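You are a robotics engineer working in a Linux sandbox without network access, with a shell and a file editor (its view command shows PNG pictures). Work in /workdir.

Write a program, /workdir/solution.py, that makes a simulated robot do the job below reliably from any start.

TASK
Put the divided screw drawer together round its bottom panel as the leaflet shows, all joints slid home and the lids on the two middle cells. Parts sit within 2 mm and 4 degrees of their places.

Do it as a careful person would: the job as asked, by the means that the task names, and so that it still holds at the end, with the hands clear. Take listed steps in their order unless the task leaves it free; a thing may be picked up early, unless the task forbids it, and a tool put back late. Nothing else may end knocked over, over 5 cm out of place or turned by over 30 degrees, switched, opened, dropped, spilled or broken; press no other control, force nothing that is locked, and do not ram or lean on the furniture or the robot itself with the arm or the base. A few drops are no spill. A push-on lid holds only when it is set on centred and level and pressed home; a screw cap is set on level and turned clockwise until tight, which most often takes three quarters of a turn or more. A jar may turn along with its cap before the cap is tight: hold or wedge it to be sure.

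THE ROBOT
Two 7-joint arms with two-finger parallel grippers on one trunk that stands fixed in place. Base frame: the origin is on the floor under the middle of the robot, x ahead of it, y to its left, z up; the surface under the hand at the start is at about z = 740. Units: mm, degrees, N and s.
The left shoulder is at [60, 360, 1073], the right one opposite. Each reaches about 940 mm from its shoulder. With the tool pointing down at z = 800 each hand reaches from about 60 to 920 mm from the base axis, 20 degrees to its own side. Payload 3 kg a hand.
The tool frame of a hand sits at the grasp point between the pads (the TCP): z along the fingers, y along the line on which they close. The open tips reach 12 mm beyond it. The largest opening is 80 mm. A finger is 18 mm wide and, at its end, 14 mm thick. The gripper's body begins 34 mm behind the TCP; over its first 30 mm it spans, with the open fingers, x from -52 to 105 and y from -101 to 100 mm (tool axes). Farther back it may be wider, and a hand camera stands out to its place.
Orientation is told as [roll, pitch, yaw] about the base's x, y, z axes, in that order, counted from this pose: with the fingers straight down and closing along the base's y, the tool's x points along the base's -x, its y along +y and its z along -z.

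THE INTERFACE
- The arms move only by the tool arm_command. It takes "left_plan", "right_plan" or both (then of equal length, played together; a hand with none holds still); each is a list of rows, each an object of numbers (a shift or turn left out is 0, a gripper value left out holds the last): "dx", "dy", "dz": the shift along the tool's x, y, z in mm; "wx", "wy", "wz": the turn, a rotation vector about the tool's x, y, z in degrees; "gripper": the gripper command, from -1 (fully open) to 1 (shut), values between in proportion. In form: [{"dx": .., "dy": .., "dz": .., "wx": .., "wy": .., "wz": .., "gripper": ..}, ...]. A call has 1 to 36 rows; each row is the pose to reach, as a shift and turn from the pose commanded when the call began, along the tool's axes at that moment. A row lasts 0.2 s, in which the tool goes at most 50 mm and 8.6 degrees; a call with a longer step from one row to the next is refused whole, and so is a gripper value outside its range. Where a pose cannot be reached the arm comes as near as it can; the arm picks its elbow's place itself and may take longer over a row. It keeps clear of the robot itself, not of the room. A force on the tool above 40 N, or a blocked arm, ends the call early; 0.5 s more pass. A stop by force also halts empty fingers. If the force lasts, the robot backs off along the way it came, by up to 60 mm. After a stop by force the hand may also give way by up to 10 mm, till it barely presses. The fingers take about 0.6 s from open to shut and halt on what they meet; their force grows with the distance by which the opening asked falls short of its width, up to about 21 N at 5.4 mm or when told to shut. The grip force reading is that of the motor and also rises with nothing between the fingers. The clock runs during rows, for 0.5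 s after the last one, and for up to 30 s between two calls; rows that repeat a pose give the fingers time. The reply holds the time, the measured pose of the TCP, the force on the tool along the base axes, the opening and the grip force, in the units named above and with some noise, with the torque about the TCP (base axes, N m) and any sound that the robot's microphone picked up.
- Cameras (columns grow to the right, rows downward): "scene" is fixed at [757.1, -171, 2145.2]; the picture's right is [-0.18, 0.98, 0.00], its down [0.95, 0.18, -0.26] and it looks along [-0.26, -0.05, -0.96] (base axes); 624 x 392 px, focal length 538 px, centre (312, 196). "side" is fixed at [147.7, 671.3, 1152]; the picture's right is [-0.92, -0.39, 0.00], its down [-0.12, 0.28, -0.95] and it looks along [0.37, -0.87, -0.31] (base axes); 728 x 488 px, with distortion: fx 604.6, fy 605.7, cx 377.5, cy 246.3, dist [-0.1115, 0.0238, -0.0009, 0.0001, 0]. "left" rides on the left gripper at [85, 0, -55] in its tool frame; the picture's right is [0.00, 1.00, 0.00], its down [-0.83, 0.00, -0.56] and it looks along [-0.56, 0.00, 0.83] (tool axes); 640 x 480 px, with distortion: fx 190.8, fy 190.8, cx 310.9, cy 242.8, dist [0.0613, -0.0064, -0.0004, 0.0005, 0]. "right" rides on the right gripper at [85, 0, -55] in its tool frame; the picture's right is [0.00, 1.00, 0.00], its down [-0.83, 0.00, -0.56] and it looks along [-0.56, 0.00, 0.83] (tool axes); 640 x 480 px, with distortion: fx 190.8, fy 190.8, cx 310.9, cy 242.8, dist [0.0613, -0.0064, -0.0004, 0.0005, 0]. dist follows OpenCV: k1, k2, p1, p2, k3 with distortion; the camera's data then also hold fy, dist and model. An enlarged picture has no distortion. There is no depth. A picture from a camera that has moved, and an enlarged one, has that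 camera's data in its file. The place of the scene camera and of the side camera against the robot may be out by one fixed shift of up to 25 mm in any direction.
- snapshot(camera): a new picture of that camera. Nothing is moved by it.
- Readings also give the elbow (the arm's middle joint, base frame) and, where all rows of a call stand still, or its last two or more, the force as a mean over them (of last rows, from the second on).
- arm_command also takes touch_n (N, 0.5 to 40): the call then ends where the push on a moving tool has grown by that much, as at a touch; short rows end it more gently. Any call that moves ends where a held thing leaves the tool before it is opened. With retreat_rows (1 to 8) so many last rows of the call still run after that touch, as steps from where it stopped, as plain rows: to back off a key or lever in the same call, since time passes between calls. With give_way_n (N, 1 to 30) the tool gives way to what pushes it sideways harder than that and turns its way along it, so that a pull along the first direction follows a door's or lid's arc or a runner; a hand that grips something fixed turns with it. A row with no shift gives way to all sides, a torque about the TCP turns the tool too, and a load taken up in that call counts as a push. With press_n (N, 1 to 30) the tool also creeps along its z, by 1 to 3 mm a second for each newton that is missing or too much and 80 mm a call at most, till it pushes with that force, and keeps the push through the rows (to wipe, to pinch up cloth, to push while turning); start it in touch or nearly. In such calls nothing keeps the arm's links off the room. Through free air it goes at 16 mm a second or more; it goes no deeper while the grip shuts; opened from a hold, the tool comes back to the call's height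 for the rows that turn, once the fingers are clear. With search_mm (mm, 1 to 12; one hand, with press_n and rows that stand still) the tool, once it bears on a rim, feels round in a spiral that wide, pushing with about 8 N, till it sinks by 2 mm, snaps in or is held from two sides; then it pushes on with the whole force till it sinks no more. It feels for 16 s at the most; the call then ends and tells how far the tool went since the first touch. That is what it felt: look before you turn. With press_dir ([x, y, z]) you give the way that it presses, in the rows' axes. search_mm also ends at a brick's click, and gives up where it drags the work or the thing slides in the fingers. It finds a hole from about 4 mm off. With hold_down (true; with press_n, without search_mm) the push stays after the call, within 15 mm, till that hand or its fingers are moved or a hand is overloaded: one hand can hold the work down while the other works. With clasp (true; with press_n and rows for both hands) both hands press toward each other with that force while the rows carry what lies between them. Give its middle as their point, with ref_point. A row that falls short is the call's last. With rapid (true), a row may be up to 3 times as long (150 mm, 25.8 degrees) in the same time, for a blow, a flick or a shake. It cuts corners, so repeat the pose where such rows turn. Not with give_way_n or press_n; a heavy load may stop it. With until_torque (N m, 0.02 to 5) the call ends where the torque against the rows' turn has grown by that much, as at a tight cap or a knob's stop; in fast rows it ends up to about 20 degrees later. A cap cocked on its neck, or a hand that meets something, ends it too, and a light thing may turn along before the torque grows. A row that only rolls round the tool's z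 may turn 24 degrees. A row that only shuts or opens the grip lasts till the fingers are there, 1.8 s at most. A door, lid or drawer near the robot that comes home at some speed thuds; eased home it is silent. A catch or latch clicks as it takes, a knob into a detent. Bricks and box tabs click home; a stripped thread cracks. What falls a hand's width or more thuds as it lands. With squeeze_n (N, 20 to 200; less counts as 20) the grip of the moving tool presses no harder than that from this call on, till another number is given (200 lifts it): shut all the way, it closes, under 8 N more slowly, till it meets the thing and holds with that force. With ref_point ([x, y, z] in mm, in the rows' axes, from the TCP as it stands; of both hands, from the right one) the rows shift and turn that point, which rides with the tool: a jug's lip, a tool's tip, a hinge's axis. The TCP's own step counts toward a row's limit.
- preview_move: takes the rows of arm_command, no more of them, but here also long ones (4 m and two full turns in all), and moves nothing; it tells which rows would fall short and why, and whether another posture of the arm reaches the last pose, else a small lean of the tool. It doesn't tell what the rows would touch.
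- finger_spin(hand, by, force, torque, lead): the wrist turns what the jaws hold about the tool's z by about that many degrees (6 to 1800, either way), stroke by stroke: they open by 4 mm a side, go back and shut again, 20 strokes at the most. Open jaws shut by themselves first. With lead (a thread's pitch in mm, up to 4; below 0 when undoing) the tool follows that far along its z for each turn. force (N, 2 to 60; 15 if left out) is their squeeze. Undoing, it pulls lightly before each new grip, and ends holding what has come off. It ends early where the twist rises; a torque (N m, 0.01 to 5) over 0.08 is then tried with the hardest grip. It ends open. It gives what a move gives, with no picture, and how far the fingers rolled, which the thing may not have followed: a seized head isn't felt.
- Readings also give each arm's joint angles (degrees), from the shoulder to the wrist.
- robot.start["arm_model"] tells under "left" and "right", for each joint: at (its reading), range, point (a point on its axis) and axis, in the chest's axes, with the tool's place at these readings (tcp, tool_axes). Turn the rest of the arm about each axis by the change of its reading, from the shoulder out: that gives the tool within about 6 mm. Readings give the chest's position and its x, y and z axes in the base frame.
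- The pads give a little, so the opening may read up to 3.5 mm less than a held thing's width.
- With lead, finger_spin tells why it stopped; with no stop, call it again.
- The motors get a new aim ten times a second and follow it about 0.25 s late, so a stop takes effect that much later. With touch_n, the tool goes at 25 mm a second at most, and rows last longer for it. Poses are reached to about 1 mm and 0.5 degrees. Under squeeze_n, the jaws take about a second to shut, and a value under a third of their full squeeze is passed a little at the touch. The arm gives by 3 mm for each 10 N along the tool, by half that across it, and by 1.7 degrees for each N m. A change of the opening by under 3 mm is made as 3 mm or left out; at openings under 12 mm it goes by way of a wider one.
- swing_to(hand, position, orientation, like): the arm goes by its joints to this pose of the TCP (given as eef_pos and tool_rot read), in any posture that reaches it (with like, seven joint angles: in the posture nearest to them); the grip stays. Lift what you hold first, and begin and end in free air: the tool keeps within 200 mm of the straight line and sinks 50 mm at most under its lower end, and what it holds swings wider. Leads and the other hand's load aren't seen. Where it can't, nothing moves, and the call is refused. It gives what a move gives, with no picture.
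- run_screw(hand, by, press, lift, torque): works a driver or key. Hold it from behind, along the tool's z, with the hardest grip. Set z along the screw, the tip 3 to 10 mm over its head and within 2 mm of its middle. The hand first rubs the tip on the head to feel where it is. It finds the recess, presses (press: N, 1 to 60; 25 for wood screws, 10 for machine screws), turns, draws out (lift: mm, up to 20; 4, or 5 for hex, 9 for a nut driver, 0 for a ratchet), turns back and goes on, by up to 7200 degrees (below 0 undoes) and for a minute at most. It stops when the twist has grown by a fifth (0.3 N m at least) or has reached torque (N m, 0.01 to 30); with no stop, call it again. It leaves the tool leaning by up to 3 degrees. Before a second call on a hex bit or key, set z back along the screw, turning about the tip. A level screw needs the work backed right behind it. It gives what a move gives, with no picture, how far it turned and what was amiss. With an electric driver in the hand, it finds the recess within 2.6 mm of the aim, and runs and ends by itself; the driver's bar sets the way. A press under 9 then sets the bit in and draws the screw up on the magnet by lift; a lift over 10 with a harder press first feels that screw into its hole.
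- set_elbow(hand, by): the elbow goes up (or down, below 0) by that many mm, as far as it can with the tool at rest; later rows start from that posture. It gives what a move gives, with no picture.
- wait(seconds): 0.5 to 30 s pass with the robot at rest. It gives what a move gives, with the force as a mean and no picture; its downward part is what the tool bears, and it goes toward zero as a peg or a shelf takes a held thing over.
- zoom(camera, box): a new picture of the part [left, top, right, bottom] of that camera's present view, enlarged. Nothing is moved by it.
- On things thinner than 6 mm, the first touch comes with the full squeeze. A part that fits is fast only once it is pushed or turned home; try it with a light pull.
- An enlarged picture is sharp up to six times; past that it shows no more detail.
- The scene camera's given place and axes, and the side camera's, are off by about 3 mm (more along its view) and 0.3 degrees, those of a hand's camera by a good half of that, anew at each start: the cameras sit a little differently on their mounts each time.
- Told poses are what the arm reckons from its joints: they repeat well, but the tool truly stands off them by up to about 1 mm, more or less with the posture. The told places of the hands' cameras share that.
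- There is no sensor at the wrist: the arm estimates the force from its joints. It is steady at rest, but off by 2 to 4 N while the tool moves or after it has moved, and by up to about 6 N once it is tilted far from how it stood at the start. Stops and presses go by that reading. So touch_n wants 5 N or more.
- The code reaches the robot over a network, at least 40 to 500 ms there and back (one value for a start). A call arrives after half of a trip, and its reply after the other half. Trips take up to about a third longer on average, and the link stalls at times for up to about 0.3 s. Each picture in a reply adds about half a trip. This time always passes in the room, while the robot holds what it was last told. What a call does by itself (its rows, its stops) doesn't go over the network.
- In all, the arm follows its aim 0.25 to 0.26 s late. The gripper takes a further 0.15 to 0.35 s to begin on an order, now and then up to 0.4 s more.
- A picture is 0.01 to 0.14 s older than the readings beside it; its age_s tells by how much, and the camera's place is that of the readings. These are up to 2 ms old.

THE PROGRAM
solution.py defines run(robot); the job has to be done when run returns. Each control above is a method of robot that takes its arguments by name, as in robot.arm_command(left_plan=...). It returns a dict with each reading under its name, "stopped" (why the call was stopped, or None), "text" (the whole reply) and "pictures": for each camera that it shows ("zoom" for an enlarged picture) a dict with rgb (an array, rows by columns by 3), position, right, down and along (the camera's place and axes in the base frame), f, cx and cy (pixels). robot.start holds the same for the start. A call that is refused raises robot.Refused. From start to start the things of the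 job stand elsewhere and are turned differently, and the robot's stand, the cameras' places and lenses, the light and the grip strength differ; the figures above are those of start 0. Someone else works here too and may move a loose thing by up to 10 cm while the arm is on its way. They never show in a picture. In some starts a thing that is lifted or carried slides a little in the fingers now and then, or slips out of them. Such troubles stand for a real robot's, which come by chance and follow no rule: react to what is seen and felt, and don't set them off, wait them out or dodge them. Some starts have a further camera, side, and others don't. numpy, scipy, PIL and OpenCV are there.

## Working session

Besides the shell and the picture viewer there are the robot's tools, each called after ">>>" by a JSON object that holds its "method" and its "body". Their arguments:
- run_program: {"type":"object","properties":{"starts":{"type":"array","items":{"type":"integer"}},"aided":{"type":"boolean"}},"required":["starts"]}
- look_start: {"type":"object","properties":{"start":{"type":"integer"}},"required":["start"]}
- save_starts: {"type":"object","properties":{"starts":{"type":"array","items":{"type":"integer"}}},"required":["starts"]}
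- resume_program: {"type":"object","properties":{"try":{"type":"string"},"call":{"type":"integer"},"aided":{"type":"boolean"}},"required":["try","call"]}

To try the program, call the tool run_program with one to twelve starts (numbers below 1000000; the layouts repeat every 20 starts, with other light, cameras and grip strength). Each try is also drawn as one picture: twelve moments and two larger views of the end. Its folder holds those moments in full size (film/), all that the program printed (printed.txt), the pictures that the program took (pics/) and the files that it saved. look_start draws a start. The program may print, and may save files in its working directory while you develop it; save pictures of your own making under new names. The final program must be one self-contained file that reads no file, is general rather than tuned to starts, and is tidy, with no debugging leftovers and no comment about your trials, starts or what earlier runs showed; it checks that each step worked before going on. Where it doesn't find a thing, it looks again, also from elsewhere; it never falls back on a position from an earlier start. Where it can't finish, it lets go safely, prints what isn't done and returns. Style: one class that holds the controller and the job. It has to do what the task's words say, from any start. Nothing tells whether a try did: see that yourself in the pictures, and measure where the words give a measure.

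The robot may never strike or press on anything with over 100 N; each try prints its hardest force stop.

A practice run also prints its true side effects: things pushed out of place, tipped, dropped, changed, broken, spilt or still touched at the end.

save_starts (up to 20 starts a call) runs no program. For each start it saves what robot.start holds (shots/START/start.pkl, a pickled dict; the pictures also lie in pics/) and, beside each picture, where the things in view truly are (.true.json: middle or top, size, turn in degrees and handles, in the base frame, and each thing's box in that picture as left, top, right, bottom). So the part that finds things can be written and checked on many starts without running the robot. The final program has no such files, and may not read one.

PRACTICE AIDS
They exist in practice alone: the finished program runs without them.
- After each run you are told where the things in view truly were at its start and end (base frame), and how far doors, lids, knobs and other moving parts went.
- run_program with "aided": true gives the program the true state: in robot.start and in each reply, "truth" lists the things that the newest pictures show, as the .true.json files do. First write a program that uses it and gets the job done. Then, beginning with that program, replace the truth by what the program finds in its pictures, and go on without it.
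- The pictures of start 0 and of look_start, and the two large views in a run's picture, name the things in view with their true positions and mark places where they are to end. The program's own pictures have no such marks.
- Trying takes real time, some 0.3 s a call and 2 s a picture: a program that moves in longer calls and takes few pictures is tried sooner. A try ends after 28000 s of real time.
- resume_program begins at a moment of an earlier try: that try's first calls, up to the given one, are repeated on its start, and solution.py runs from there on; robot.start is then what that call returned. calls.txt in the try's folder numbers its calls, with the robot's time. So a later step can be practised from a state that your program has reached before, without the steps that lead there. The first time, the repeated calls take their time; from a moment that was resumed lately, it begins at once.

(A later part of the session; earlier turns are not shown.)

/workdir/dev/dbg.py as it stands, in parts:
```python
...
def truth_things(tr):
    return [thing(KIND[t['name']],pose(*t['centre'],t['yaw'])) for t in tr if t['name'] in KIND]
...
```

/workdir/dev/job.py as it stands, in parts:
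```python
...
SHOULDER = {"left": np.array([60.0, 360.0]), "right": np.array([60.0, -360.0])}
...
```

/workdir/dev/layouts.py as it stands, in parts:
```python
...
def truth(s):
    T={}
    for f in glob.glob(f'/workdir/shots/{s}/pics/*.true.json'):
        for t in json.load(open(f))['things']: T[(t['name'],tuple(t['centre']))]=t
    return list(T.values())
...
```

```bash
cd /workdir; cat dev/src/c_plan.py; cat dev/src/d_job.py
```

```text
# ---------------------------------------------------------------- the leaflet

def leaflet():
    """The steps in their order. A step's place is given in the panel's frame; each of its joints is a point and a
    direction in which the part has to agree with one that is already there."""
    X, Y = (1, 0), (0, 1)
    steps = []

    def add(name, kind, x, y, z, yaw, joints):
        steps.append(Record(name=name, kind=kind, place=pose(x, y, z - 3, yaw), joints=joints))

    def both(*ends):
        return [(owner, point, way) for owner, point in ends for way in (X, Y)]

    add("front", "front", 0, -84.5, 36, 0, both(("panel", (-107, -81)), ("panel", (107, -81))))
    for name, s in (("left side", -1), ("right side", 1)):
        add(name, "side", 109 * s, 0, 36, 90 * s, both(("front", (109 * s, -80))) + [("front", (109 * s, 80), X)])
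    add("back", "back", 0, 84.5, 36, 180, both(("left side", (-109, 80)), ("right side", (109, 80))))
    for i in (-1, 0, 1):
        add(f"short divider {i + 2}", "short", 53 * i, 0, 29, 90,
            both(("front", (53 * i, -78)), ("back", (53 * i, 78))))
    for i, y in enumerate((-26.5, 26.5)):
        add(f"long divider {i + 1}", "long", 0, y, 29, 0, both(("left side", (-105, y)), ("right side", (105, y))))
    for i, x in enumerate((-26.5, 26.5)):
        add(f"lid {i + 1}", "lid", x, 0, 57.5, 0,
            [(f"short divider {i + 1 + k}", (x, y), X) for k in (0, 1) for y in (-20, 20)]
            + [(f"long divider {1 + k}", (x + dx, 0), Y) for k in (0, 1) for dx in (-20, 20)])
    return steps


STEPS = leaflet()
PLACES = {"panel": np.eye(4), **{step.name: step.place for step in STEPS}}
THICKNESS = {"front": 16, "back": 16, "side": 12, "short": 6, "long": 6, "lid": 13}
SYMMETRY = {"short": 180, "long": 180, "panel": 180, "lid": 90}

# Where the fingers take a part, in its own frame: along it and above its middle.
GRIPS = {"front": (0, 26), "back": (0, 26), "side": (10, 26), "short": (10, 17), "long": (34, 17), "lid": (0, 12)}

# How far above its place a part is when its joints first meet.
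ENTRY = {"front": 6, "back": 72, "side": 72, "short": 66, "long": 66, "lid": 7}

# A little to the safe side of edges that have no lead-in, along and through the part.
BIAS = {"front": (0, -0.3), "back": (0, -0.2), "left side": (-0.3, -0.1), "right side": (0.3, -0.1)}


def joint_target(step, built):
    """The pose that best meets the step's joints as the built parts really stand."""
    frames = {name: levelled(built[name].T @ inv(PLACES[name]), TABLE + 3) for name, _, _ in step.joints}
    frame = frames[step.joints[0][0]]
    rows, gaps = [], []
    for name, (x, y), (u, v) in step.joints:
        there = apply(inv(frame) @ frames[name], (x, y, 0))
        rows.append((u, v, np.radians(x * v - y * u)))
        gaps.append((there[0] - x) * u + (there[1] - y) * v)
    shift = np.linalg.lstsq(np.array(rows, float), np.array(gaps), rcond=None)[0]
    return frame @ pose(shift[0], shift[1], 0, shift[2]) @ step.place, np.abs(np.array(rows) @ shift - gaps).max()


# ---------------------------------------------------------------- reach

REACH = 310.0, 790.0
WRIST_MIDDLE = {"left": -45.0, "right": 45.0}
WRIST_RANGE = 164.0
PARK = {"left": pose(400, 560, 1060) @ DOWN, "right": pose(400, -600, 1060) @ DOWN}


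def heading(tool):
    """The tool's turn about the vertical, and the lean that remains."""
    x, y, z, w = Rotation.from_matrix((tool @ DOWN)[:3, :3]).as_quat()
    yaw = np.degrees(2 * np.arctan2(z, w))
    return yaw, to_step(pose(yaw=-yaw) @ tool @ DOWN)[3:]


def bearing(hand, tool):
    x, y = tool[:2, 3] - SHOULDER[hand]
    return np.degrees(np.arctan2(y, x))


def wrist_turn(hand, tool):
    """How far the last joint is from the middle of its range."""
    return wrap(heading(tool)[0] - bearing(hand, tool) - WRIST_MIDDLE[hand])


def stretch(hand, tool):
    """The level distance from the shoulder to the wrist."""
    return np.linalg.norm(apply(tool, (0, 0, -200))[:2] - SHOULDER[hand])


def within_reach(hand, point, margin=20.0):
    """The point, drawn towards the shoulder or pushed from it as far as the arm needs."""
    out = np.asarray(point[:2]) - SHOULDER[hand]
    return SHOULDER[hand] + unit(out) * np.clip(np.linalg.norm(out), REACH[0] + 2 * margin, REACH[1] - margin)


def straight(hand, start, end, shift, turn):
    """Poses on the straight way between two tool poses; the wrist turns the way that its range allows."""
    yaws = [wrist_turn(hand, T) + bearing(hand, T) + WRIST_MIDDLE[hand] for T in (start, end)]
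    if abs(wrap(yaws[1] - yaws[0])) < 12:
        yaws[1] = yaws[0] + wrap(yaws[1] - yaws[0])
    a, b = (np.r_[T[:3, 3], yaw, heading(T)[1]] for T, yaw in zip((start, end), yaws))
    count = int(np.ceil(max(np.linalg.norm(b[:3] - a[:3]) / shift, np.linalg.norm(b[3:] - a[3:]) / turn, 0.5)))
    return [pose(*q[:4]) @ to_pose(np.r_[0, 0, 0, q[4:]]) @ DOWN for q in np.linspace(a, b, count + 1)[1:]]


class Trouble(Exception):
    """A step did not go as planned."""


class Dropped(Trouble):
    """The part is no longer in the fingers."""


class DrawerJob:
    CRUISE = 915.0

    def __init__(self, robot):
        self.robot = robot
        self.tool, self.gap, self.force = {}, {}, {}
        self.read(robot.start)
        self.aim = dict(self.tool)
        self.lens = {h: self.view_of(h, robot.start["pictures"][h], np.eye(4)) for h in SHOULDER}
        self.mount = {h: np.eye(4) for h in SHOULDER}
        self.things = []
        self.built = {}
        self.held = None

    def log(self, *words):
        pass

    # ------------------------------------------------------------ moving

    def read(self, reply):
        for h in SHOULDER:
            roll, pitch, yaw = reply[h + "_tool_rot"]
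            self.tool[h] = pose(*reply[h + "_eef_pos"], yaw, pitch, roll) @ DOWN
            self.gap[h] = reply[h + "_finger_gap"]
            self.force[h] = np.array(reply[h + "_contact_force"])

    def rows(self, hand, poses, opening=None):
        back = inv(self.aim[hand])
        rows = [dict(zip(("dx", "dy", "dz", "wx", "wy", "wz"), map(float, to_step(back @ T)))) for T in poses]
        if opening is not None:
            rows[0]["gripper"] = float(np.clip(1 - opening / 40, -1, 1))
        return {hand + "_plan": rows}

    def play(self, hand, poses, opening=None, **options):
        """Runs the tool through the poses and tells whether a touch ended that early."""
        for first in range(0, len(poses), 36):
            part, start = poses[first:first + 36], self.aim[hand]
            reply = self.robot.arm_command(**self.rows(hand, part, opening), **options)
            self.read(reply)
            stop = reply["stopped"] or ""
            self.aim[hand] = self.tool[hand].copy() if stop or "press_n" in options else part[-1]
            if "on the row's line" in stop:
                way = unit(part[-1][:3, 3] - start[:3, 3])
                self.aim[hand] = part[-1].copy()
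                self.aim[hand][:3, 3] = start[:3, 3] + way * (way @ (self.tool[hand] - start)[:3, 3])
            if self.held and self.held.hand == hand and opening is None and self.gap[hand] < 2:
                raise Dropped("a part slipped out of the fingers")
            if stop and "touch_n" not in options:
                raise Trouble(stop)
            if stop:
                return True
        return False

    def move(self, hand, target, opening=None, shift=35.0, **options):
        return self.play(hand, straight(hand, self.aim[hand], target, shift, 7.5), opening, **options)

    def grip(self, hand, opening):
        self.play(hand, [self.aim[hand]] * 2, opening)

    def rise(self, hand, z, opening=None):
        if self.aim[hand][2, 3] < z - 1:
            self.move(hand, raised(self.aim[hand], z - self.aim[hand][2, 3]), opening, 20.0)

    def travel(self, hand, target, opening=None):
        """Goes up, over and down to the target, with the other hand out of the way."""
        self.park(OTHER[hand])
        self.rise(hand, self.CRUISE)
        self.move(hand, raised(target, max(self.CRUISE - target[2, 3], 0)), opening)
        if target[2, 3] < self.CRUISE:
            self.move(hand, target, shift=20.0)

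    def park(self, hand):
        if np.linalg.norm((self.aim[hand] - PARK[hand])[:3, 3]) > 20:
            self.rise(hand, 980.0)
            self.move(hand, PARK[hand], shift=45.0)

    # ------------------------------------------------------------ looking

    def view_of(self, hand, picture, mount):
        view = make_view(picture, hand, self.tool[hand], self.gap[hand])
        view.camera = view.told @ mount
        return view

    def look(self, hand, points=None):
        """A picture from the hand's camera, enlarged to the points if any are given."""
        if points is None:
            return self.view_of(hand, self.robot.snapshot(camera=hand)["pictures"][hand], self.mount[hand])
        lens = self.lens[hand]
        size = np.array(lens.image.shape[1::-1], float)
        uv = np.clip(project(lens, apply(lens.tool @ inv(self.tool[hand]), points)), 0, size * (1, 0.85))
        span = size * np.clip((1.06 * np.ptp(uv, axis=0) + 12) / size, 1 / 6, 1).max()
        corner = np.clip((uv.min(0) + uv.max(0) - span) / 2, 0, size - span)
        reply = self.robot.zoom(camera=hand, box=[float(v) for v in (*corner, *(corner + span))])
        return self.view_of(hand, reply["pictures"]["zoom"], self.mount[hand])

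    def others(self, *things):
        return [t for t in self.things if not any(t is u for u in things)]

    def refit(self, views, things, least=0.5, **options):
        """Moves the things, as one, to where the pictures show them, if they do."""
        result = fit(views, things, self.others(*things), **options)
        self.log("fit", [t.kind for t in things], result)
        if result.support >= least:
            for t in things:
                t.T = result.motion @ t.T
        return result.support >= least

    def survey(self):
        """Looks over the whole mat and finds the panel, the stands with their boards and the lids."""
        views = []
        for hand, spots in (("left", ((420, 240), (560, 20))), ("right", ((560, -260), (420, -520)))):
            for x, y in spots:
                self.travel(hand, pose(x, y, 1080) @ DOWN, 80)
                views.append(self.look(hand))
        return views

    def calibrate(self, hand):
        """Finds how the hand's camera truly sits, from pictures of the panel at several turns of the wrist."""
        panel = self.built["panel"]
        x, y = within_reach(hand, panel.T[:2, 3])
        middle = bearing(hand, pose(x, y))
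        views = []
        for turn, aside, z in ((-80, 0, 930), (0, -110, 960), (0, 110, 960), (80, 0, 930), (0, 0, self.CRUISE)):
            self.travel(hand, pose(x, y, z, middle) @ pose(0, aside, 0, turn) @ DOWN, 80)
            views.append(self.look(hand, apply(panel.T, 1.05 * panel.shape.corners)))
        result = fit_mount(views, panel, self.others(panel))
        self.log("mount", hand, result, to_step(result.mount))
        self.mount[hand], panel.T = result.mount, result.T

    def look_at_drawer(self, hand):
        """Measures each built part from above."""
        parts = list(self.built.values())
        x, y = within_reach(hand, self.built["panel"].T[:2, 3])
        self.travel(hand, pose(x, y, 960, heading(self.aim[hand])[0]) @ DOWN, 80)
        view = self.look(hand, np.concatenate([apply(t.T, t.shape.corners[1::2]) for t in parts]))
        self.refit([view], parts, window=(3, 3, 0, 0, 0, 1.5))
        for name, t in self.built.items():
            self.refit([view], [t], sigma=(1, 1, 0, 0, 0, 0.7), window=(1.5, 1.5, 0, 0, 0, 1))
            self.log("   ", name, inv(self.built["panel"].T @ PLACES[name]) @ t.T)

    # ------------------------------------------------------------ picking up

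    def choose_grip(self, part, place):
        """The hand, the part's pose in it and the part's turn at its place that suit the arms best."""
        options = []
        along, up = GRIPS[part.kind]
        period = SYMMETRY.get(part.kind, 360)
        for hand, flip, turn in product(SHOULDER, range(0, 360, min(period, 180)), range(0, 360, period)):
            grip = inv(pose(yaw=flip) @ pose(-along, 0, up) @ DOWN)
            tools = [T @ inv(grip) for T in (part.T, place @ pose(yaw=turn))]
            twist = [abs(wrist_turn(hand, T)) for T in tools]
            spans = [stretch(hand, T) for T in tools]
            if max(twist) < WRIST_RANGE - 8 and REACH[0] < min(spans) and max(spans) < REACH[1]:
                options.append((max(twist) + 0.2 * sum(twist) + 0.4 * sum(spans), hand, grip, turn))
        if not options:
            raise Trouble("no hand reaches both the part and its place")
        return min(options, key=lambda option: option[0])[1:]

    def pick(self, hand, part, grip):
        opening = THICKNESS[part.kind] + 16
        over = raised(part.T @ inv(grip), 125) @ pose(part.shape.half[0] - 27 - 85 - GRIPS[part.kind][0])
        over[:2, 3] = within_reach(hand, over[:2, 3], 0)
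        self.travel(hand, over, opening)
        view = self.look(hand, apply(part.T, part.shape.corners[1::2] + np.sign(part.shape.corners[1::2]) * (6, 6, 0)))
        if not self.refit([view], [part], window=(5, 5, 0, 0, 0, 2.5)):
            raise Trouble("the part is not where it was")
        self.move(hand, raised(part.T @ inv(grip), 45), shift=25.0)
        if self.move(hand, part.T @ inv(grip), shift=5.0, touch_n=12):
            raise Trouble("the fingers met something on their way down")
        self.grip(hand, 0)
        if abs(self.gap[hand] - THICKNESS[part.kind] + 0.5) > 3:
            raise Trouble("the fingers did not close on the part")
        self.held = Record(hand=hand, part=part, grip=inv(self.tool[hand]) @ part.T)
        self.log("picked", self.held.grip @ inv(grip))
        self.close_look()
        self.move(hand, raised(self.aim[hand], 24), shift=6.0)

    def close_look(self, window=(3, 0, 2, 0, 2, 0)):
        """Measures how the part sits in the fingers; the pictures also show what lies below it."""
        held = self.held
        hand, part, tool = held.hand, held.part, self.tool[held.hand]
        part.T = tool @ held.grip
        if part.kind == "lid":
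            spans = [((45, -36, 20), (-20, 36, 10))]
        else:
            spans = [((99, 0, -6), (40, 0, -6)), ((60, 0, -6), (-90, 0, -6))]
        views = [self.look(hand, apply(tool, span)) for span in spans]
        if not self.refit(views, [part], sigma=(3, 0.7, 3, 0.1, 2, 2 if part.kind == "lid" else 0.4), window=window,
                          frame=tool, top_only=False):
            raise Trouble("the part in the fingers is not seen")
        held.grip = inv(tool) @ part.T
        return views

    # ------------------------------------------------------------ fitting

    def misfit(self, place):
        """Where the held part's two lower corners are, seen from where they should be."""
        held = self.held
        x, _, z = held.part.shape.half
        corners = np.array([(-x, 0, -z), (x, 0, -z)])
        return apply(inv(place) @ self.tool[held.hand] @ held.grip, corners) - corners

    def align(self, place, slack):
        """Brings the held part to the place. The arm ends each approach a little off, so it approaches anew
        until the readings are good: first in turn, then in position."""
        hand, length = self.held.hand, 2 * self.held.part.shape.half[0]
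        nudge = np.zeros(4)

        def goal(away):
            x, y, _, yaw = nudge + away
            return place @ pose(x, y, away[2], yaw) @ inv(self.held.grip)

        self.move(hand, goal(np.zeros(4)), shift=4.0)
        for attempt in range(12):
            a, b = self.misfit(place)
            if abs(b[1] - a[1]) < slack * (1 + attempt / 8):
                break
            nudge[3] -= np.degrees((b[1] - a[1]) / length) / (attempt + 3)
            self.play(hand, [goal(np.array([0, 0, 0, (-1) ** attempt * (1.2 + 0.17 * attempt)]))] * 2
                      + [goal(np.zeros(4))])
        for attempt in range(12):
            off = self.misfit(place).mean(0)
            if np.hypot(off[0] / 3, off[1]) < 0.6 * slack * (1 + attempt / 8):
                break
            nudge[:2] -= off[:2] / (attempt + 3)
            away = goal(np.zeros(4))
            away[:2, 3] += (2.3 + 0.13 * attempt) * (-1) ** np.array([attempt, attempt // 2])
            self.play(hand, [away] * 2 + [goal(np.zeros(4))])
        self.log("aligned", self.misfit(place).ravel())

    def fit_in(self, step, turn):
        held = self.held
        hand, kind = held.hand, step.kind

        def place():
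            target, strain = joint_target(step, self.built)
            self.log("target", target, "strain", strain)
            return target @ pose(*BIAS.get(step.name, (0, 0))) @ pose(yaw=turn)

        self.travel(hand, raised(place(), ENTRY[kind] + 25) @ inv(held.grip))
        views = self.close_look((8, 0, 8, 0, 5, 0))
        if kind == "lid":
            views = [self.look(hand, apply(self.built["panel"].T, list(product((-90, 90), (-70, 70), (60,)))))]
        self.refit(views, list(self.built.values()), window=(3, 3, 0, 0, 0, 1.5), sigma=(3, 3, 0.5, 0, 0, 2))
        self.move(hand, raised(place(), ENTRY[kind] + 4) @ inv(held.grip), shift=10.0)
        views = self.close_look()
        if kind == "lid":
            views = [self.look(hand, apply(self.built["panel"].T, list(product((-60, 60), (-60, 60), (50,)))))]
        self.refit(views, list(self.built.values()), sigma=(1, 1, 0.5, 0, 0, 0.5))
        for name in {name for name, _, _ in step.joints}:
            self.refit(views, [self.built[name]], sigma=(0.15, 0.15, 0, 0, 0, 0.07))
        target = place()
        self.align(raised(target, ENTRY[kind] + 2.5), 0.2 if kind in ("short", "long") else 0.3)
        touched = self.move(hand, raised(self.aim[hand], -min(9, ENTRY[kind])), shift=1.5, touch_n=6)
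        self.log("entered", touched, self.misfit(target).ravel())
        self.close_look()
        self.log("entered", touched, self.misfit(target).ravel())
        if touched:
            raise Trouble("blocked")
        touched = self.move(hand, raised(self.aim[hand], -self.misfit(target)[:, 2].mean() - 4), shift=3.0, touch_n=10)
        self.log("down", touched, self.misfit(target).ravel())
        self.close_look()
        self.log("down", touched, self.misfit(target).ravel())
        if self.misfit(target)[:, 2].max() > 2:
            raise Trouble("not home")
        part, self.held = held.part, None
        part.T = levelled(part.T @ pose(yaw=-turn), target[2, 3])
        self.built[step.name] = part
        self.move(hand, raised(self.aim[hand], self.tool[hand][2, 3] - self.aim[hand][2, 3]))
        self.grip(hand, THICKNESS[kind] + 10)
        self.move(hand, raised(self.aim[hand], 40), shift=10.0)

    def do_step(self, step):
        self.log("=====", step.name)
        part = next(t for t in self.others(*self.built.values()) if t.kind == step.kind)
        hand, grip, turn = self.choose_grip(part, joint_target(step, self.built)[0])
        self.pick(hand, part, grip)
        self.fit_in(step, turn)
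        self.look_at_drawer(hand)
```

```bash
cd /workdir; cat solution.py; cat dev/harness.py; cat dev/dbg.py; cat dev/brief.sh; cat dev/t4.py; cat dev/layouts.py; cat dev/t1.py
```

```text
import sys; sys.path.insert(0,'/workdir/dev')
from harness import *
def run(robot):
    j=Dev(robot)
    j.survey()
    j.park('right'); j.robot.snapshot(camera='scene')
    j.things=truth_things(j.truth); j.built['panel']=[t for t in j.things if t.kind=='panel'][0]
    for h in ('left','right'):
        j.calibrate(h); j.log(j.built['panel'].T)
    try:
        for step in STEPS: j.do_step(step)
        j.park('left'); j.park('right')
    except Trouble as e:
        print(step.name,e); j.log('TROUBLE',e)
import sys,pickle,time; sys.path.insert(0,'/workdir/dev')
from dbg import *
class Spy:
    def __init__(s,robot,job): s._r=robot; s._j=job; s.start=robot.start; s.Refused=robot.Refused; s.n=0
    def __getattr__(s,name):
        f=getattr(s._r,name)
        def call(**k):
            r=f(**k); s.n+=1; j=s._j
            if r.get('truth'): j.truth=r['truth']
            if 'left_eef_pos' in r:
                h='left' if 'left_plan' in k else 'right' if 'right_plan' in k else k.get('hand','right')
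                j.out('   #%d %s %s t%.0f'%(s.n,name[:5],h[0],r['clock']),r[h+'_eef_pos'],r[h+'_tool_rot'],'F',r[h+'_contact_force'],'T',r[h+'_ft_torque'],'g',r[h+'_finger_gap'],{a:b for a,b in k.items() if 'plan' not in a and a!='hand'} or '',(r['stopped'] or '')[:100],r.get('heard',''),'' if r['text'].startswith(('clock','stopped')) else r['text'].split('clock')[0][:300])
                j.last=r
            return r
        return call
class Dev(DrawerJob):
    def __init__(s,robot):
        s.f=open('log.txt','w'); s.truth=robot.start.get('truth'); s.nv=0
        DrawerJob.__init__(s,Spy(robot,s))
    def out(s,*a): print(*a,file=s.f,flush=True)
    def log(s,*a):
        w=[]
        for x in a:
            if isinstance(x,Record) and hasattr(x,'support'): w.append('sup %.2f n%d step %s sd %s'%(x.support,x.seen,x.step,x.spread))
            elif isinstance(x,np.ndarray) and x.shape==(4,4): w.append(fmt(x))
            elif isinstance(x,float): w.append('%.2f'%x)
            else: w.append(x)
        s.out(*w)
    def look(s,hand,points=None):
        v=DrawerJob.look(s,hand,points); n=s.robot.n
        d=dict(vars(v)); d['image']=None
        pickle.dump((d,[(t.kind,t.T) for t in s.things],s.truth,None if not s.held else (s.held.hand,s.held.part.kind,s.held.grip)),open('v%03d.pkl'%n,'wb'))
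        s.out('   #%d view %s f%.0f'%(n,hand,v.f))
        return v
import numpy as np, cv2, pickle, json, sys
sys.path.insert(0,'/workdir/dev')
import job as J
from job import *
KIND={'drawer bottom panel':'panel','walnut drawer front':'front','drawer back':'back','dovetailed drawer side':'side','short divider':'short','long divider':'long','walnut cell lid':'lid','four-slot stand':'stand4','five-slot stand':'stand5'}
def truth_things(tr):
    return [thing(KIND[t['name']],pose(*t['centre'],t['yaw'])) for t in tr if t['name'] in KIND]
def tool_of(r,h):
    a=r[h+'_tool_rot']; return pose(*r[h+'_eef_pos'],a[2],a[1],a[0])@DOWN
def start_views(s):
    st=pickle.load(open(f'/workdir/shots/{s}/start.pkl','rb'))
    return [make_view(st['pictures'][h],h,tool_of(st,h),80) for h in ('left','right')]
def overlay(view,things,others=(),k=2,top_only=True,gamma=.7,crop=None):
    im=(255*(np.clip(view.image,0,255)/255)**gamma).astype(np.uint8)
    im=cv2.resize(im,None,fx=k,fy=k,interpolation=cv2.INTER_CUBIC)[...,::-1].copy()
    e=trace([view],things,others,2,top_only) if things else None
    if e is not None:
        w=np.hypot(.7*e.step,.15); t=(e.strength*np.exp(-.5*(e.offset/w[:,None])**2)).sum(1)
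        for (u,v),g in zip((project(view,e.points)+.5)*k,t):
            cv2.circle(im,(int(u*16-8),int(v*16-8)),8,(255,255,0) if g>.08 else (0,0,255),-1,cv2.LINE_AA,4)
    return im
def sheet(ims,cols,out,w=None):
    if w: ims=[cv2.resize(i,(w,w*i.shape[0]//i.shape[1]),interpolation=cv2.INTER_AREA) for i in ims]
    H=max(i.shape[0] for i in ims); W=max(i.shape[1] for i in ims)
    S=np.zeros((H*((len(ims)+cols-1)//cols),W*cols,3),np.uint8)
    for n,i in enumerate(ims): S[n//cols*H:n//cols*H+i.shape[0],n%cols*W:n%cols*W+i.shape[1]]=i if i.ndim==3 else i[...,None]
    cv2.imwrite(out,S)
def fmt(T): return '(%.2f %.2f %.2f | y%.2f p%.2f r%.2f)'%(*T[:3,3],*Rotation.from_matrix(T[:3,:3]).as_euler('xyz',degrees=True)[::-1])
np.set_printoptions(precision=2,suppress=True,linewidth=200)
import glob
def load_view(run,n):
    from PIL import Image
    d,things,tr,held=pickle.load(open(f'{run}/v{n:03d}.pkl','rb'))
    f=[f for f,m in pic_index(run) if np.allclose(m['position'],d['told'][:3,3],atol=1e-3) and abs(m['f']-d['f'])<1e-3 and abs(m['cy']-.5-d['centre'][1])<1e-3 and int(f.split('/')[-1].split('_')[0])>=n][0]
    v=Record(**d); v.image=cv2.GaussianBlur(np.asarray(Image.open(f).convert('RGB'),np.float32),(0,0),.8)
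    v.things=[thing(k,T) for k,T in things]; v.truth=tr; v.held=held; v.n=n
    return v
def view_numbers(run): return sorted(int(f.split('/v')[-1][:-4]) for f in glob.glob(f'{run}/v*.pkl'))

import functools
@functools.lru_cache(None)
def pic_index(run): return [(f,json.load(open(f[:-3]+'json'))) for f in sorted(glob.glob(f'{run}/pics/*.png'),key=lambda f:int(f.split('/')[-1].split('_')[0]))]
#!/bin/bash
# brief log: drop moves without stops
grep -vE "^   #[0-9]+ view" $1/log.txt | sed -E 's/ T \[[^]]*\]//; s/: the force on the tool changed.*/ TOUCH/; s/ sd \[.*//; s/ +/ /g; s/-0\. /0 /g; s/ 0\. / 0 /g' | cut -c1-190
from dbg import *
from rect import tile
from PIL import Image, ImageDraw
def rect(v,T,w,h,res=24,c=(0,0)):
    xs=(np.arange(int(w*res))+.5)/res-w/2+c[0]; ys=-((np.arange(int(h*res))+.5)/res-h/2)+c[1]
    X,Y=np.meshgrid(xs,ys); im=sample(v,project(v,apply(T,np.dstack([X,Y,0*X]))))
    lo,hi=np.percentile(im,(1,99.5)); im=np.clip((im-lo)/(hi-lo),0,1)**.8*255
    I=Image.fromarray(im.astype(np.uint8)); D=ImageDraw.Draw(I)
    for x in range(int(c[0]-w/2),int(c[0]+w/2)+1):
        for y in range(int(c[1]-h/2),int(c[1]+h/2)+1):
            u,vv=(x-c[0]+w/2)*res,(h/2-y+c[1])*res; D.point((u,vv),fill=(0,255,255))
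            if x%5==0 and y%5==0: D.line((u-2,vv,u+2,vv),fill=(0,255,255)); D.line((u,vv-2,u,vv+2),fill=(0,255,255)); D.text((u+2,vv),'%d,%d'%(x,y),fill=(255,255,0))
    return np.array(I)[...,::-1]
if __name__=='__main__':
  ims=[]
  for run in ('../runs/010_start18','../runs/010_start7'):
    N=[n for n in view_numbers(run) if load_view(run,n).held]
    for i in range(12,len(N),3):
        V=[load_view(run,n) for n in N[i:i+3]]; h,kind,grip=V[0].held; tool=V[0].tool
        t=thing(kind,tool@grip)
        for tag,W in (('wide',V[:1]),('two',V[1:])):
            r=fit(W,[t],[],sigma=(3,.7,3,.15,2,.4),window=(4,0,3,0,3,0),frame=tool,top_only=False)
            G=inv(tool)@r.motion@t.T
            print(kind,tag,'sup%.2f n%d'%(r.support,r.seen),r.step,r.spread,'lat %.2f yaw %.2f'%((inv(G))[1,3],wrap(yaw_of(G),180)))
        t.T=r.motion@t.T
        if i%6==3:
            sg=np.sign(apply(inv(t.T),V[0].camera[:3,3])[0])
            if kind!='lid': ims.append(rect(V[1],t.T@pose(z=23),22,10,c=(round(sg*(t.shape.half[0]-2)),0)))
            else: ims.append(rect(V[0],t.T@pose(z=-1.5),22,10,c=(sg*30,24)))
  sheet(ims,3,'../pics/a.png')
from lib import *
import glob
def truth(s):
    T={}
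    for f in glob.glob(f'/workdir/shots/{s}/pics/*.true.json'):
        for t in json.load(open(f))['things']: T[(t['name'],tuple(t['centre']))]=t
    return list(T.values())
if __name__=='__main__':
  W=np.full((4*400,5*480,3),255,np.uint8)
  for s in range(20):
    im=np.full((400,480,3),255,np.uint8)
    def px(P): P=np.atleast_2d(P); return np.c_[(450-P[:,1])*.38,(1100-P[:,0])*.38].round().astype(np.int32)
    def box(c,sz,yaw,col):
        P=np.array([[1,1,0],[1,-1,0],[-1,-1,0],[-1,1,0]])*np.r_[sz[:2],0]/2@rz(yaw).T+c
        cv2.polylines(im,[px(P)],True,col,1,cv2.LINE_AA)
    for t in truth(s):
        box(t['centre'],t['size'],t['yaw'],(0,0,0))
        if 'panel' in t['name']: box(t['centre'],[254,185],t['yaw'],(0,0,255))
    for y,col in ((360,(255,0,0)),(-360,(0,160,0))):
        cv2.circle(im,tuple(px([60,y])[0].tolist()),int(800*.38),col,1,cv2.LINE_AA)
    cv2.putText(im,str(s),(5,20),0,.7,(0,0,0)); cv2.rectangle(im,(0,0),(479,399),(128,128,128))
    W[s//5*400:s//5*400+400,s%5*480:s%5*480+480]=im
  cv2.imwrite('../pics/a.png',W)
from dbg import *
from layouts import truth
import time,functools
for s in map(int,sys.argv[1:]):
    V=start_views(s); TT=truth_things(truth(s))
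    plans=functools.lru_cache(None)(lambda z: plan_view(V,z))
    t0=time.time(); m=plans(746); 
    allowed=np.zeros(MAP_SHAPE,bool); allowed[80:400,100:720]=True
    for kind,group,yaws,n in (('panel',[thing('panel',pose(z=743))],np.arange(0,180,3),3),('stand4',rack('stand4'),np.arange(0,360,3),3),('stand5',rack('stand5'),np.arange(0,360,3),3),('lid',[thing('lid',pose(z=752.5))],np.arange(0,90,9),4)):
        t0=time.time()
        out=[]
        for sc,T in scan(plans,group,allowed,yaws,n):
            G=[thing(t.kind,T@t.T) for t in group]
            r=fit(V,G,window=(5,5,0,0,0,6 if kind=='lid' else 2.5)); F=r.motion@G[0].T
            tr=min((t for t in TT if t.kind==kind),key=lambda t:np.linalg.norm(t.T[:2,3]-F[:2,3]))
            out.append('sc%.2f sup%.2f n%d d%.1f a%.1f'%(sc,r.support,r.seen,np.linalg.norm(tr.T[:2,3]-F[:2,3]),wrap(yaw_of(F)-yaw_of(tr.T),{'panel':180,'lid':90}.get(kind,360))))
        print(s,kind,' | '.join(out),'%.1fs'%(time.time()-t0))
```

View /workdir/start0/pics/000_scene.png

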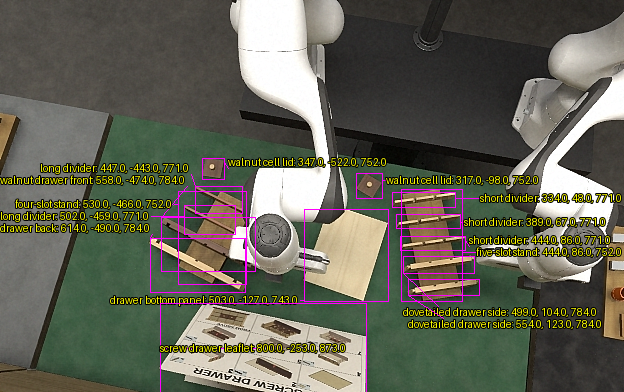

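```bash
cd /workdir; ls runs runs/011_start18 | head -60; cat shots/0/pics/000_scene.true.json | head -c 3500; echo; dev/brief.sh runs/011_start18 | head -150 | tail -110
```

```text
runs:
002_start0
003_start0
004_start0
005_start0
006_start0
007_start0
007_start1
007_start2
008_start0
009_start20
009_start21
009_start22
009_start23
009_start24
009_start25
009_start26
009_start27
009_start28
009_start29
009_start30
009_start31
010_start18
010_start5
010_start7
011_start18
011_start5
011_start7

runs/011_start18:
calls.txt
film
film.png
log.txt
pics
printed.txt
solution.py
v003.pkl
v005.pkl
v008.pkl
v010.pkl
v014.pkl
v016.pkl
v018.pkl
v020.pkl
v022.pkl
v026.pkl
v028.pkl
v030.pkl
v032.pkl
v034.pkl
v036.pkl
v040.pkl
v041.pkl
v046.pkl
v047.pkl
v049.pkl
v050.pkl
v057.pkl
v058.pkl
{"time_s": 0.0, "things": [{"name": "drawer bottom panel", "centre": [503.0, -127.0, 743.0], "size": [215.0, 162.0, 6.0], "yaw": 172.0, "tilt": 0, "foot_top_z": [740.0, 746.0], "box": [304, 209, 388, 301]}, {"name": "walnut drawer front", "centre": [558.0, -474.0, 784.0], "size": [254.0, 16.0, 72.0], "yaw": -106.0, "tilt": 0, "foot_top_z": [748.0, 820.0], "box": [161, 217, 255, 271]}, {"name": "drawer back", "centre": [614.0, -490.0, 784.0], "size": [254.0, 16.0, 72.0], "yaw": 74.0, "tilt": 0, "foot_top_z": [748.0, 820.0], "box": [150, 238, 245, 292]}, {"name": "dovetailed drawer side", "centre": [499.0, 104.0, 784.0], "size": [166.0, 12.0, 72.0], "yaw": 109.0, "tilt": 0, "foot_top_z": [748.0, 820.0], "box": [403, 256, 474, 273]}, {"name": "long divider", "centre": [447.0, -443.0, 771.0], "size": [212.0, 6.0, 46.0], "yaw": -106.0, "tilt": 0, "foot_top_z": [748.0, 794.0], "box": [195, 186, 242, 213]}, {"name": "walnut cell lid", "centre": [317.0, -98.0, 752.0], "size": [52.0, 52.0, 25.0], "yaw": 159.0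, "tilt": 0, "foot_top_z": [740.0, 765.0], "box": [356, 173, 382, 198]}, {"name": "dovetailed drawer side", "centre": [554.0, 123.0, 784.0], "size": [166.0, 12.0, 72.0], "yaw": 109.0, "tilt": 0, "foot_top_z": [748.0, 820.0], "box": [408, 279, 479, 295]}, {"name": "long divider", "centre": [502.0, -459.0, 771.0], "size": [212.0, 6.0, 46.0], "yaw": -106.0, "tilt": 0, "foot_top_z": [748.0, 794.0], "box": [184, 205, 235, 234]}, {"name": "walnut cell lid", "centre": [347.0, -522.0, 752.0], "size": [52.0, 52.0, 25.0], "yaw": 3.0, "tilt": 0, "foot_top_z": [740.0, 765.0], "box": [202, 158, 224, 179]}, {"name": "short divider", "centre": [334.0, 48.0, 771.0], "size": [159.0, 6.0, 46.0], "yaw": -71.0, "tilt": 0, "foot_top_z": [748.0, 794.0], "box": [392, 192, 455, 207]}, {"name": "short divider", "centre": [389.0, 67.0, 771.0], "size": [159.0, 6.0, 46.0], "yaw": -71.0, "tilt": 0, "foot_top_z": [748.0, 794.0], "box": [396, 214, 460, 228]}, {"name": "short divider", "centre": [444.0, 86.0, 771.0], "size": [159.0, 6.0, 46.0], "yaw": -71.0, "tilt": 0, "foot_top_z": [748.0, 794.0], "box": [400, 236, 465, 250]}, {"name": "screw drawer leaflet", "centre": [800.0, -253.0, 873.0], "size": [420.0, 193.0, 265.0], "yaw": -91.0, "tilt": 0, "foot_top_z": [740.0, 1005.0], "box": [160, 303, 366, 392]}, {"name": "five-slot stand", "centre": [444.0, 86.0, 752.0], "size": [100.0, 282.0, 24.0], "yaw": -71.0, "tilt": 0, "foot_top_z": [740.0, 764.0], "box": [401, 189, 462, 301]}, {"name": "four-slot stand", "centre": [530.0, -466.0, 752.0], "size": [100.0, 224.0, 24.0], "yaw": -106.0, "tilt": 0, "foot_top_z": [740.0, 764.0], "box": [178, 191, 246, 284]}]}
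fit ['front'] sup 0.85 n277 step [-0.32 0.39 -0.55 0 0.02 -0.07]
fit ['panel'] sup 0.93 n84 step [-0.26 0 -0.02 0 0 0.01]
fit ['panel'] sup 0.93 n84 step [ 0 0 0 0 0 -0.]
target (462.53 -110.09 776.00 | y-113.65 p0.00 r0.00) strain 0.00
 #51 arm_c r t84 [462.5, -111.7, 810.8] [-0.1, 0.2, 66.5] F [-1.0, -1.7, -0.8] g 15.8 
 #52 arm_c r t85 [462.3, -112.0, 810.4] [-0.1, -0.3, 66.5] F [-2.0, -2.5, -1.4] g 15.8 
 #53 arm_c r t86 [462.4, -112.1, 810.5] [0.0, -0.2, 66.0] F [-1.6, -0.7, -1.8] g 15.8 
 #54 arm_c r t88 [462.3, -112.1, 810.6] [0.0, -0.2, 66.4] F [-1.7, -1.8, -1.8] g 15.8 
 #55 arm_c r t89 [461.9, -111.3, 810.8] [0.0, -0.2, 66.5] F [-1.0, -1.3, -1.8] g 15.8 
aligned [-0.07 -0.4 0.42 -0.07 0 -0.51]
 #56 arm_c r t90 [461.5, -111.1, 804.5] [0.0, -0.2, 66.4] F [-1.5, -2.0, -0.2] g 15.8 {'touch_n': 6} 
entered False [-0.09 -0.62 2.62 -0.09 -0.67 1.69]
fit ['front'] sup 0.85 n278 step [ 0.57 -0.3 0.06 0 0.03 -0.08]
entered False [ 0.51 -0.5 2.5 0.51 -0.19 1.69]
 #59 arm_c r t93 [461.8, -111.1, 802.2] [0.0, -0.2, 66.5] F [-2.5, -2.0, 2.0] g 15.8 {'touch_n': 10} stopped in row 3 (right hand) TOUCH
down True [ 0.39 -0.45 0.2 0.39 0.31 -0.61]
fit ['front'] sup 0.85 n276 step [-0.45 0.11 -0.09 0 0.12 0.09]
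down True [ 0.08 -0.36 0.02 0.08 0 -0.25]
 #62 arm_c r t95 [461.8, -111.1, 802.2] [0.0, -0.3, 66.5] F [-2.2, -1.4, 1.6] g 15.8 
 #63 arm_c r t96 [461.9, -110.9, 802.2] [0.0, 0.2, 66.5] F [-2.1, -1.9, 2.4] g 26.0 
 #64 arm_c r t98 [461.8, -111.6, 841.9] [0.0, 0.2, 66.5] F [-0.6, -1.1, 0.2] g 26.0 
 #65 arm_c r t99 [461.8, -111.6, 914.8] [-0.1, 0.0, 66.5] F [-2.7, -2.4, 0.6] g 26.0 
 #66 arm_c r t101 [540.7, -144.5, 960.0] [0.1, 0.1, 66.6] F [-1.7, -0.7, 0.4] g 79.7 
fit ['panel', 'front'] sup 0.91 n858 step [-0.07 0.01 0 0 0 0.04]
fit ['panel'] sup 0.93 n369 step [-0.01 -0.21 0 0. 0 -0.05]
 panel (0.00 0.00 0.00 | y-0.00 p0.00 r-0.00)
fit ['front'] sup 0.89 n488 step [ 0.06 0.06 0 0 0 0.01]
 front (0.27 -0.14 -0.15 | y0.15 p-0.00 r-0.00)
===== left side
 #68 arm_c r t102 [540.1, -144.3, 979.7] [0.0, 0.1, 66.6] F [-1.5, -2.3, -0.8] g 79.7 
 #69 arm_c r t106 [400.0, -599.5, 1059.5] [0.0, -0.1, -0.1] F [-2.2, -1.6, 0.8] g 79.7 
 #70 arm_c l t110 [559.0, 90.5, 936.1] [-0.1, -0.4, -86.1] F [-0.7, 1.5, -0.5] g 27.9 
fit ['side'] sup 0.90 n360 step [-0.28 0.25 0 0 0 -0.22]
 #72 arm_c l t113 [555.4, 129.6, 857.2] [0.1, -0.5, -86.0] F [0.1, 0.1, -0.8] g 27.9 
 #73 arm_c l t115 [555.4, 129.9, 811.8] [0.0, -0.5, -85.9] F [0.3, 0.9, 1.0] g 27.9 {'touch_n': 12} 
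 #74 arm_c l t117 [555.2, 129.8, 811.8] [0.0, -0.5, -86.0] F [-0.5, 0.8, 1.0] g 11.8 
picked (0.97 -1.03 1.79 | y0.22 p0.50 r0.00)
fit ['side'] sup 0.81 n419 step [ 0.07 0.52 0.63 0.19 0.94 -0.17]
 #77 arm_c l t119 [555.2, 129.4, 835.7] [0.1, -0.5, -85.9] F [1.2, 1.4, -1.7] g 11.8 
target (583.12 -43.87 776.00 | y156.49 p0.00 r0.00) strain 0.00
 #78 arm_c l t121 [554.8, 130.0, 917.0] [0.0, -0.4, -85.9] F [-0.1, 1.2, -1.0] g 11.8 
 #79 arm_c l t124 [576.6, -40.2, 917.8] [0.2, -1.7, -23.5] F [0.2, 2.0, -0.5] g 11.8 
 #80 arm_c l t124 [576.7, -40.6, 904.0] [0.2, -1.7, -23.2] F [0.4, 1.2, 0.1] g 11.8 
fit ['side'] sup 0.83 n448 step [ 0.46 -0.27 0.1 0.11 0.06 0.04]
fit ['panel', 'front'] sup 0.91 n553 step [ 0.2 -0.19 -0.56 0 0 -0.1 ]
target (583.05 -44.06 776.00 | y156.39 p0.00 r0.00) strain 0.00
 #83 arm_c l t127 [578.0, -40.6, 882.9] [0.2, -1.7, -23.2] F [-0.5, 0.5, 0.1] g 11.8 
fit ['side'] sup 0.82 n445 step [ 0.2 0.05 -0.27 0.07 0.06 0.04]
fit ['panel', 'front'] sup 0.92 n497 step [-0.26 -0.22 0 0. 0 0.01]
fit ['front'] sup 0.90 n215 step [ 0.02 -0.02 0 0 0 -0.01]
target (582.92 -43.76 776.00 | y156.38 p0.00 r0.00) strain 0.00
 #86 arm_c l t129 [577.7, -40.8, 881.4] [0.2, -1.7, -23.2] F [-0.3, 0.2, 0.4] g 11.8 
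 #87 arm_c l t130 [577.6, -40.5, 881.4] [0.1, -1.6, -23.2] F [0.7, 1.8, 0.1] g 11.8 
 #88 arm_c l t131 [577.4, -40.5, 881.4] [0.1, -1.6, -23.7] F [0.5, 0.8, -2.3] g 11.8 
 #89 arm_c l t133 [577.3, -40.7, 881.1] [0.1, -1.5, -23.5] F [1.5, 1.9, -0.4] g 11.8 
 #90 arm_c l t134 [576.9, -40.3, 881.4] [0.1, -1.6, -23.5] F [0.2, 1.3, -1.1] g 11.8 
 #91 arm_c l t135 [577.1, -39.7, 880.8] [0.1, -1.5, -23.5] F [-0.8, 1.7, -1.5] g 11.8 
 #92 arm_c l t137 [576.7, -40.1, 881.5] [0.1, -1.6, -23.5] F [-0.1, 0.3, -1.3] g 11.8 
 #93 arm_c l t138 [576.2, -39.8, 881.4] [0.1, -1.6, -23.5] F [-0.4, 0.8, -0.8] g 11.8 
aligned [-0.33 0.24 2.69 -0.33 0.19 2.57]
 #94 arm_c l t140 [576.6, -39.5, 872.7] [0.1, -1.6, -23.5] F [-0.5, 1.2, -0.3] g 11.8 {'touch_n': 6} 
entered False [-0.57 -0.19 68.49 -0.57 -0.25 68.37]
fit ['side'] sup 0.83 n452 step [-0.11 -0.2 0.35 0.05 0.15 -0.08]
entered False [-0.52 -0.06 67.91 -0.53 0.12 68.22]
 #97 arm_c l t147 [577.2, -40.8, 803.9] [0.1, -1.5, -23.5] F [0.0, 1.9, 1.2] g 11.8 {'touch_n': 10} stopped in row 25 (left hand) TOUCH
down True [-1.48 0.89 -1.05 -1.48 1.07 -0.45]
fit ['side'] sup 0.88 n257 step [-0.63 0.46 -0.46 0 -0.23 0.14]
down True [-2.35 0.65 -0.21 -2.36 0.42 -0.27]
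 #100 arm_c l t149 [576.5, -40.1, 803.8] [0.1, -1.5, -23.5] F [-0.1, 1.1, 1.0] g 11.8 
 #101 arm_c l t150 [576.5, -40.1, 803.8] [0.1, -1.5, -23.5] F [-0.3, 1.0, 1.1] g 21.7 
 #102 arm_c l t152 [576.4, -39.9, 843.5] [0.1, -1.5, -23.5] F [-0.2, 0.3, -0.5] g 21.7 
 #103 arm_c l t153 [576.3, -39.3, 914.2] [0.1, -1.4, -23.5] F [0.7, 1.1, -1.0] g 21.7 
 #104 arm_c l t155 [540.7, -144.0, 959.9] [-0.4, -0.2, -23.4] F [0.3, 1.6, -1.1] g 80.0 
fit ['panel', 'front', 'side'] sup 0.88 n1122 step [-0.24 0.62 0 0 0 -0.04]
fit ['panel'] sup 0.93 n258 step [ 0.25 -0.08 0 0 0 0.03]
 panel (-0.00 0.00 0.00 | y-0.00 p0.00 r-0.00)
fit ['front'] sup 0.88 n554 step [ 0.01 0.03 0 0. 0 -0.04]
 front (0.02 -0.05 -0.15 | y0.07 p-0.00 r-0.00)
fit ['side'] sup 0.90 n308 step [ 1.41 -0.1 0 0 0 0.1 ]
 left side (-0.95 -0.03 0.41 | y0.13 p-0.00 r0.00)
===== right side
 #106 arm_c l t157 [541.0, -143.7, 979.8] [-0.3, -0.2, -23.4] F [1.3, 0.7, -2.0] g 80.0 
 #107 arm_c l t161 [399.0, 559.4, 1057.3] [-0.7, -0.2, 0.2] F [0.1, 1.5, 0.3] g 80.0 
 #108 arm_c r t167 [612.3, 153.1, 936.4] [-0.2, 0.2, 93.9] F [-0.8, -2.2, 0.0] g 27.6 
fit ['side'] sup 0.91 n362 step [-1.1 0.31 0 0 0 -0.12]
 #110 arm_c r t171 [614.5, 113.1, 854.4] [-0.2, 0.2, 93.9] F [-2.0, -3.0, 0.4] g 27.6 
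 #111 arm_c r t173 [615.1, 113.1, 810.0] [-0.2, 0.3, 93.9] F [-0.7, -1.4, -0.1] g 27.6 {'touch_n': 12} 
 #112 arm_c r t175 [614.8, 113.1, 810.1] [-0.2, 0.3, 93.9] F [-1.6, -1.3, 0.1] g 11.8 
picked (-0.90 1.30 0.09 | y0.02 p-0.30 r-0.20)
fit ['side'] sup 0.81 n471 step [ 1.14 -0.68 0.43 -0.06 1.48 0 ]
 #115 arm_c r t177 [615.1, 113.4, 833.6] [-0.2, 0.3, 93.9] F [-0.5, -2.1, -2.0] g 11.8 
target (496.11 -243.53 776.00 | y-23.70 p0.00 r0.00) strain 0.00
 #116 arm_c r t179 [615.0, 112.6, 915.0] [-0.2, 0.3, 93.9] F [-0.6, -1.0, -2.1] g 11.8 
 #117 arm_c r t183 [487.6, -240.9, 915.1] [-0.2, -1.2, -23.8] F [-2.2, -0.1, -0.3] g 11.8 
 #118 arm_c r t184 [487.4, -240.8, 898.5] [-0.3, -1.2, -23.7] F [-1.3, -0.1, 0.8] g 11.8 
fit ['side'] sup 0.82 n535 step [-1.3 -1.63 0.76 0.15 0.55 -0.2 ]
fit ['panel', 'front', 'side'] sup 0.92 n497 step [ 0.28 0.28 0.24 0 0 0.12]
target (496.47 -244.00 776.00 | y-23.58 p0.00 r0.00) strain 0.00
 #121 arm_c r t186 [487.4, -239.2, 878.7] [-0.3, -1.6, -23.7] F [-0.9, -0.6, 0.6] g 11.8 
fit ['side'] sup 0.83 n543 step [-0.28 -0.49 -0.07 -0.01 -0.12 0.13]
fit ['panel', 'front', 'side'] sup 0.92 n466 step [ 0.05 0.16 -0.1 0 0 0.01]
fit ['front'] sup 0.90 n217 step [ 0 0.01 0 0 0 0 ]
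target (496.61 -244.12 776.00 | y-23.57 p0.00 r0.00) strain 0.00
 #124 arm_c r t189 [488.0, -238.5, 877.6] [-0.3, -1.7, -23.7] F [-0.6, -1.0, 1.1] g 11.8 
 #125 arm_c r t190 [487.5, -238.5, 877.0] [-0.3, -1.7, -23.7] F [-0.4, -0.7, -0.2] g 11.8 
 #126 arm_c r t191 [487.0, -238.2, 877.0] [-0.3, -1.6, -23.7] F [-0.6, 0.5, -0.7] g 11.8 
aligned [-0.12 0.09 -0.66 -0.12 -0.16 -0.69]
 #127 arm_c r t193 [487.4, -238.4, 868.1] [-0.3, -1.7, -23.7] F [-1.4, -1.5, -0.3] g 11.8 {'touch_n': 6} 
entered False [ 0.43 0.07 64.82 0.43 -0.18 65.07]
fit ['side'] sup 0.84 n542 step [ 0.38 0.12 0.06 0.05 0.18 -0.05]
```

```bash
cd /workdir/dev; grep -h -i -E "click|thud" ../runs/011_*/log.txt | head -5; python layouts.py; python - <<'E'
from dbg import *
from layouts import truth
for s in range(20):
    T=truth_things(truth(s))
    def d(k,h): return sorted(int(np.linalg.norm(t.T[:2,3]-SHOULDER[h])) for t in T if t.kind==k)
    print(s,'panel L',d('panel','left'),'R',d('panel','right'),'side L',d('side','left'),'R',d('side','right'),'short L',d('short','left'),'R',d('short','right'),'back R',d('back','right'),'long',d('long','right'),'lid L',d('lid','left'),'R',d('lid','right'))
E
```

```text
0 panel L [658] R [500] side L [508, 547] R [638, 690] short L [415, 440, 471] R [491, 539, 588] back R [569] long [395, 452] lid L [525, 927] R [329, 367]
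1 panel L [765] R [539] side L [545, 596] R [641, 685] short L [404, 449, 496] R [530, 564, 601] back R [610] long [442, 497] lid L [638, 850] R [356, 397]
2 panel L [815] R [489] side L [570, 626] R [709, 743] short L [400, 456, 513] R [630, 652, 679] back R [501] long [338, 391] lid L [729, 920] R [287, 594]
3 panel L [867] R [736] side L [711, 768] R [807, 852] short L [546, 601, 656] R [683, 722, 763] back R [746] long [581, 635] lid L [715, 905] R [571, 579]
4 panel L [696] R [476] side L [602, 653] R [702, 750] short L [462, 507, 553] R [570, 611, 655] back R [545] long [443, 473] lid L [695, 848] R [250, 255]
5 panel L [710] R [517] side L [537, 585] R [680, 727] short L [406, 446, 489] R [550, 590, 634] back R [655] long [485, 541] lid L [547, 773] R [296, 396]
6 panel L [540] R [580] side L [488, 545] R [803, 832] short L [313, 372, 430] R [740, 758, 779] back R [560] long [398, 451] lid L [342, 606] R [322, 530]
7 panel L [624] R [558] side L [541, 590] R [789, 841] short L [409, 449, 494] R [641, 688, 738] back R [576] long [410, 465] lid L [538, 631] R [319, 400]
8 panel L [685] R [566] side L [581, 636] R [737, 780] short L [422, 474, 527] R [626, 660, 698] back R [525] long [362, 416] lid L [515, 611] R [346, 421]
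9 panel L [674] R [522] side L [613, 660] R [765, 818] short L [483, 523, 567] R [613, 663, 714] back R [456] long [291, 345] lid L [554, 635] R [320, 373]
10 panel L [722] R [550] side L [645, 701] R [795, 835] short L [476, 532, 588] R [687, 720, 756] back R [637] long [467, 523] lid L [522, 676] R [380, 549]
11 panel L [626] R [598] side L [552, 610] R [784, 815] short L [378, 436, 494] R [716, 736, 758] back R [652] long [488, 543] lid L [543, 668] R [335, 403]
12 panel L [765] R [574] side L [601, 657] R [743, 782] short L [435, 490, 545] R [642, 672, 706] back R [483] long [371, 404] lid L [558, 625] R [352, 574]
13 panel L [706] R [475] side L [489, 547] R [664, 689] short L [318, 375, 432] R [617, 627, 643] back R [469] long [298, 355] lid L [460, 829] R [234, 476]
14 panel L [718] R [550] side L [603, 654] R [690, 737] short L [459, 505, 553] R [563, 604, 646] back R [546] long [373, 430] lid L [673, 758] R [268, 346]
15 panel L [791] R [493] side L [592, 648] R [647, 680] short L [425, 480, 536] R [572, 592, 617] back R [659] long [486, 543] lid L [592, 954] R [353, 379]
16 panel L [719] R [490] side L [567, 623] R [705, 742] short L [402, 456, 512] R [613, 640, 671] back R [493] long [322, 379] lid L [579, 700] R [282, 338]
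17 panel L [694] R [498] side L [525, 568] R [612, 660] short L [413, 446, 483] R [481, 522, 565] back R [482] long [308, 366] lid L [520, 804] R [335, 371]
18 panel L [695] R [526] side L [549, 600] R [690, 735] short L [407, 452, 500] R [568, 606, 646] back R [610] long [440, 497] lid L [542, 824] R [269, 380]
19 panel L [679] R [607] side L [613, 669] R [783, 823] short L [444, 500, 556] R [681, 711, 746] back R [656] long [484, 541] lid L [638, 711] R [364, 412]
```

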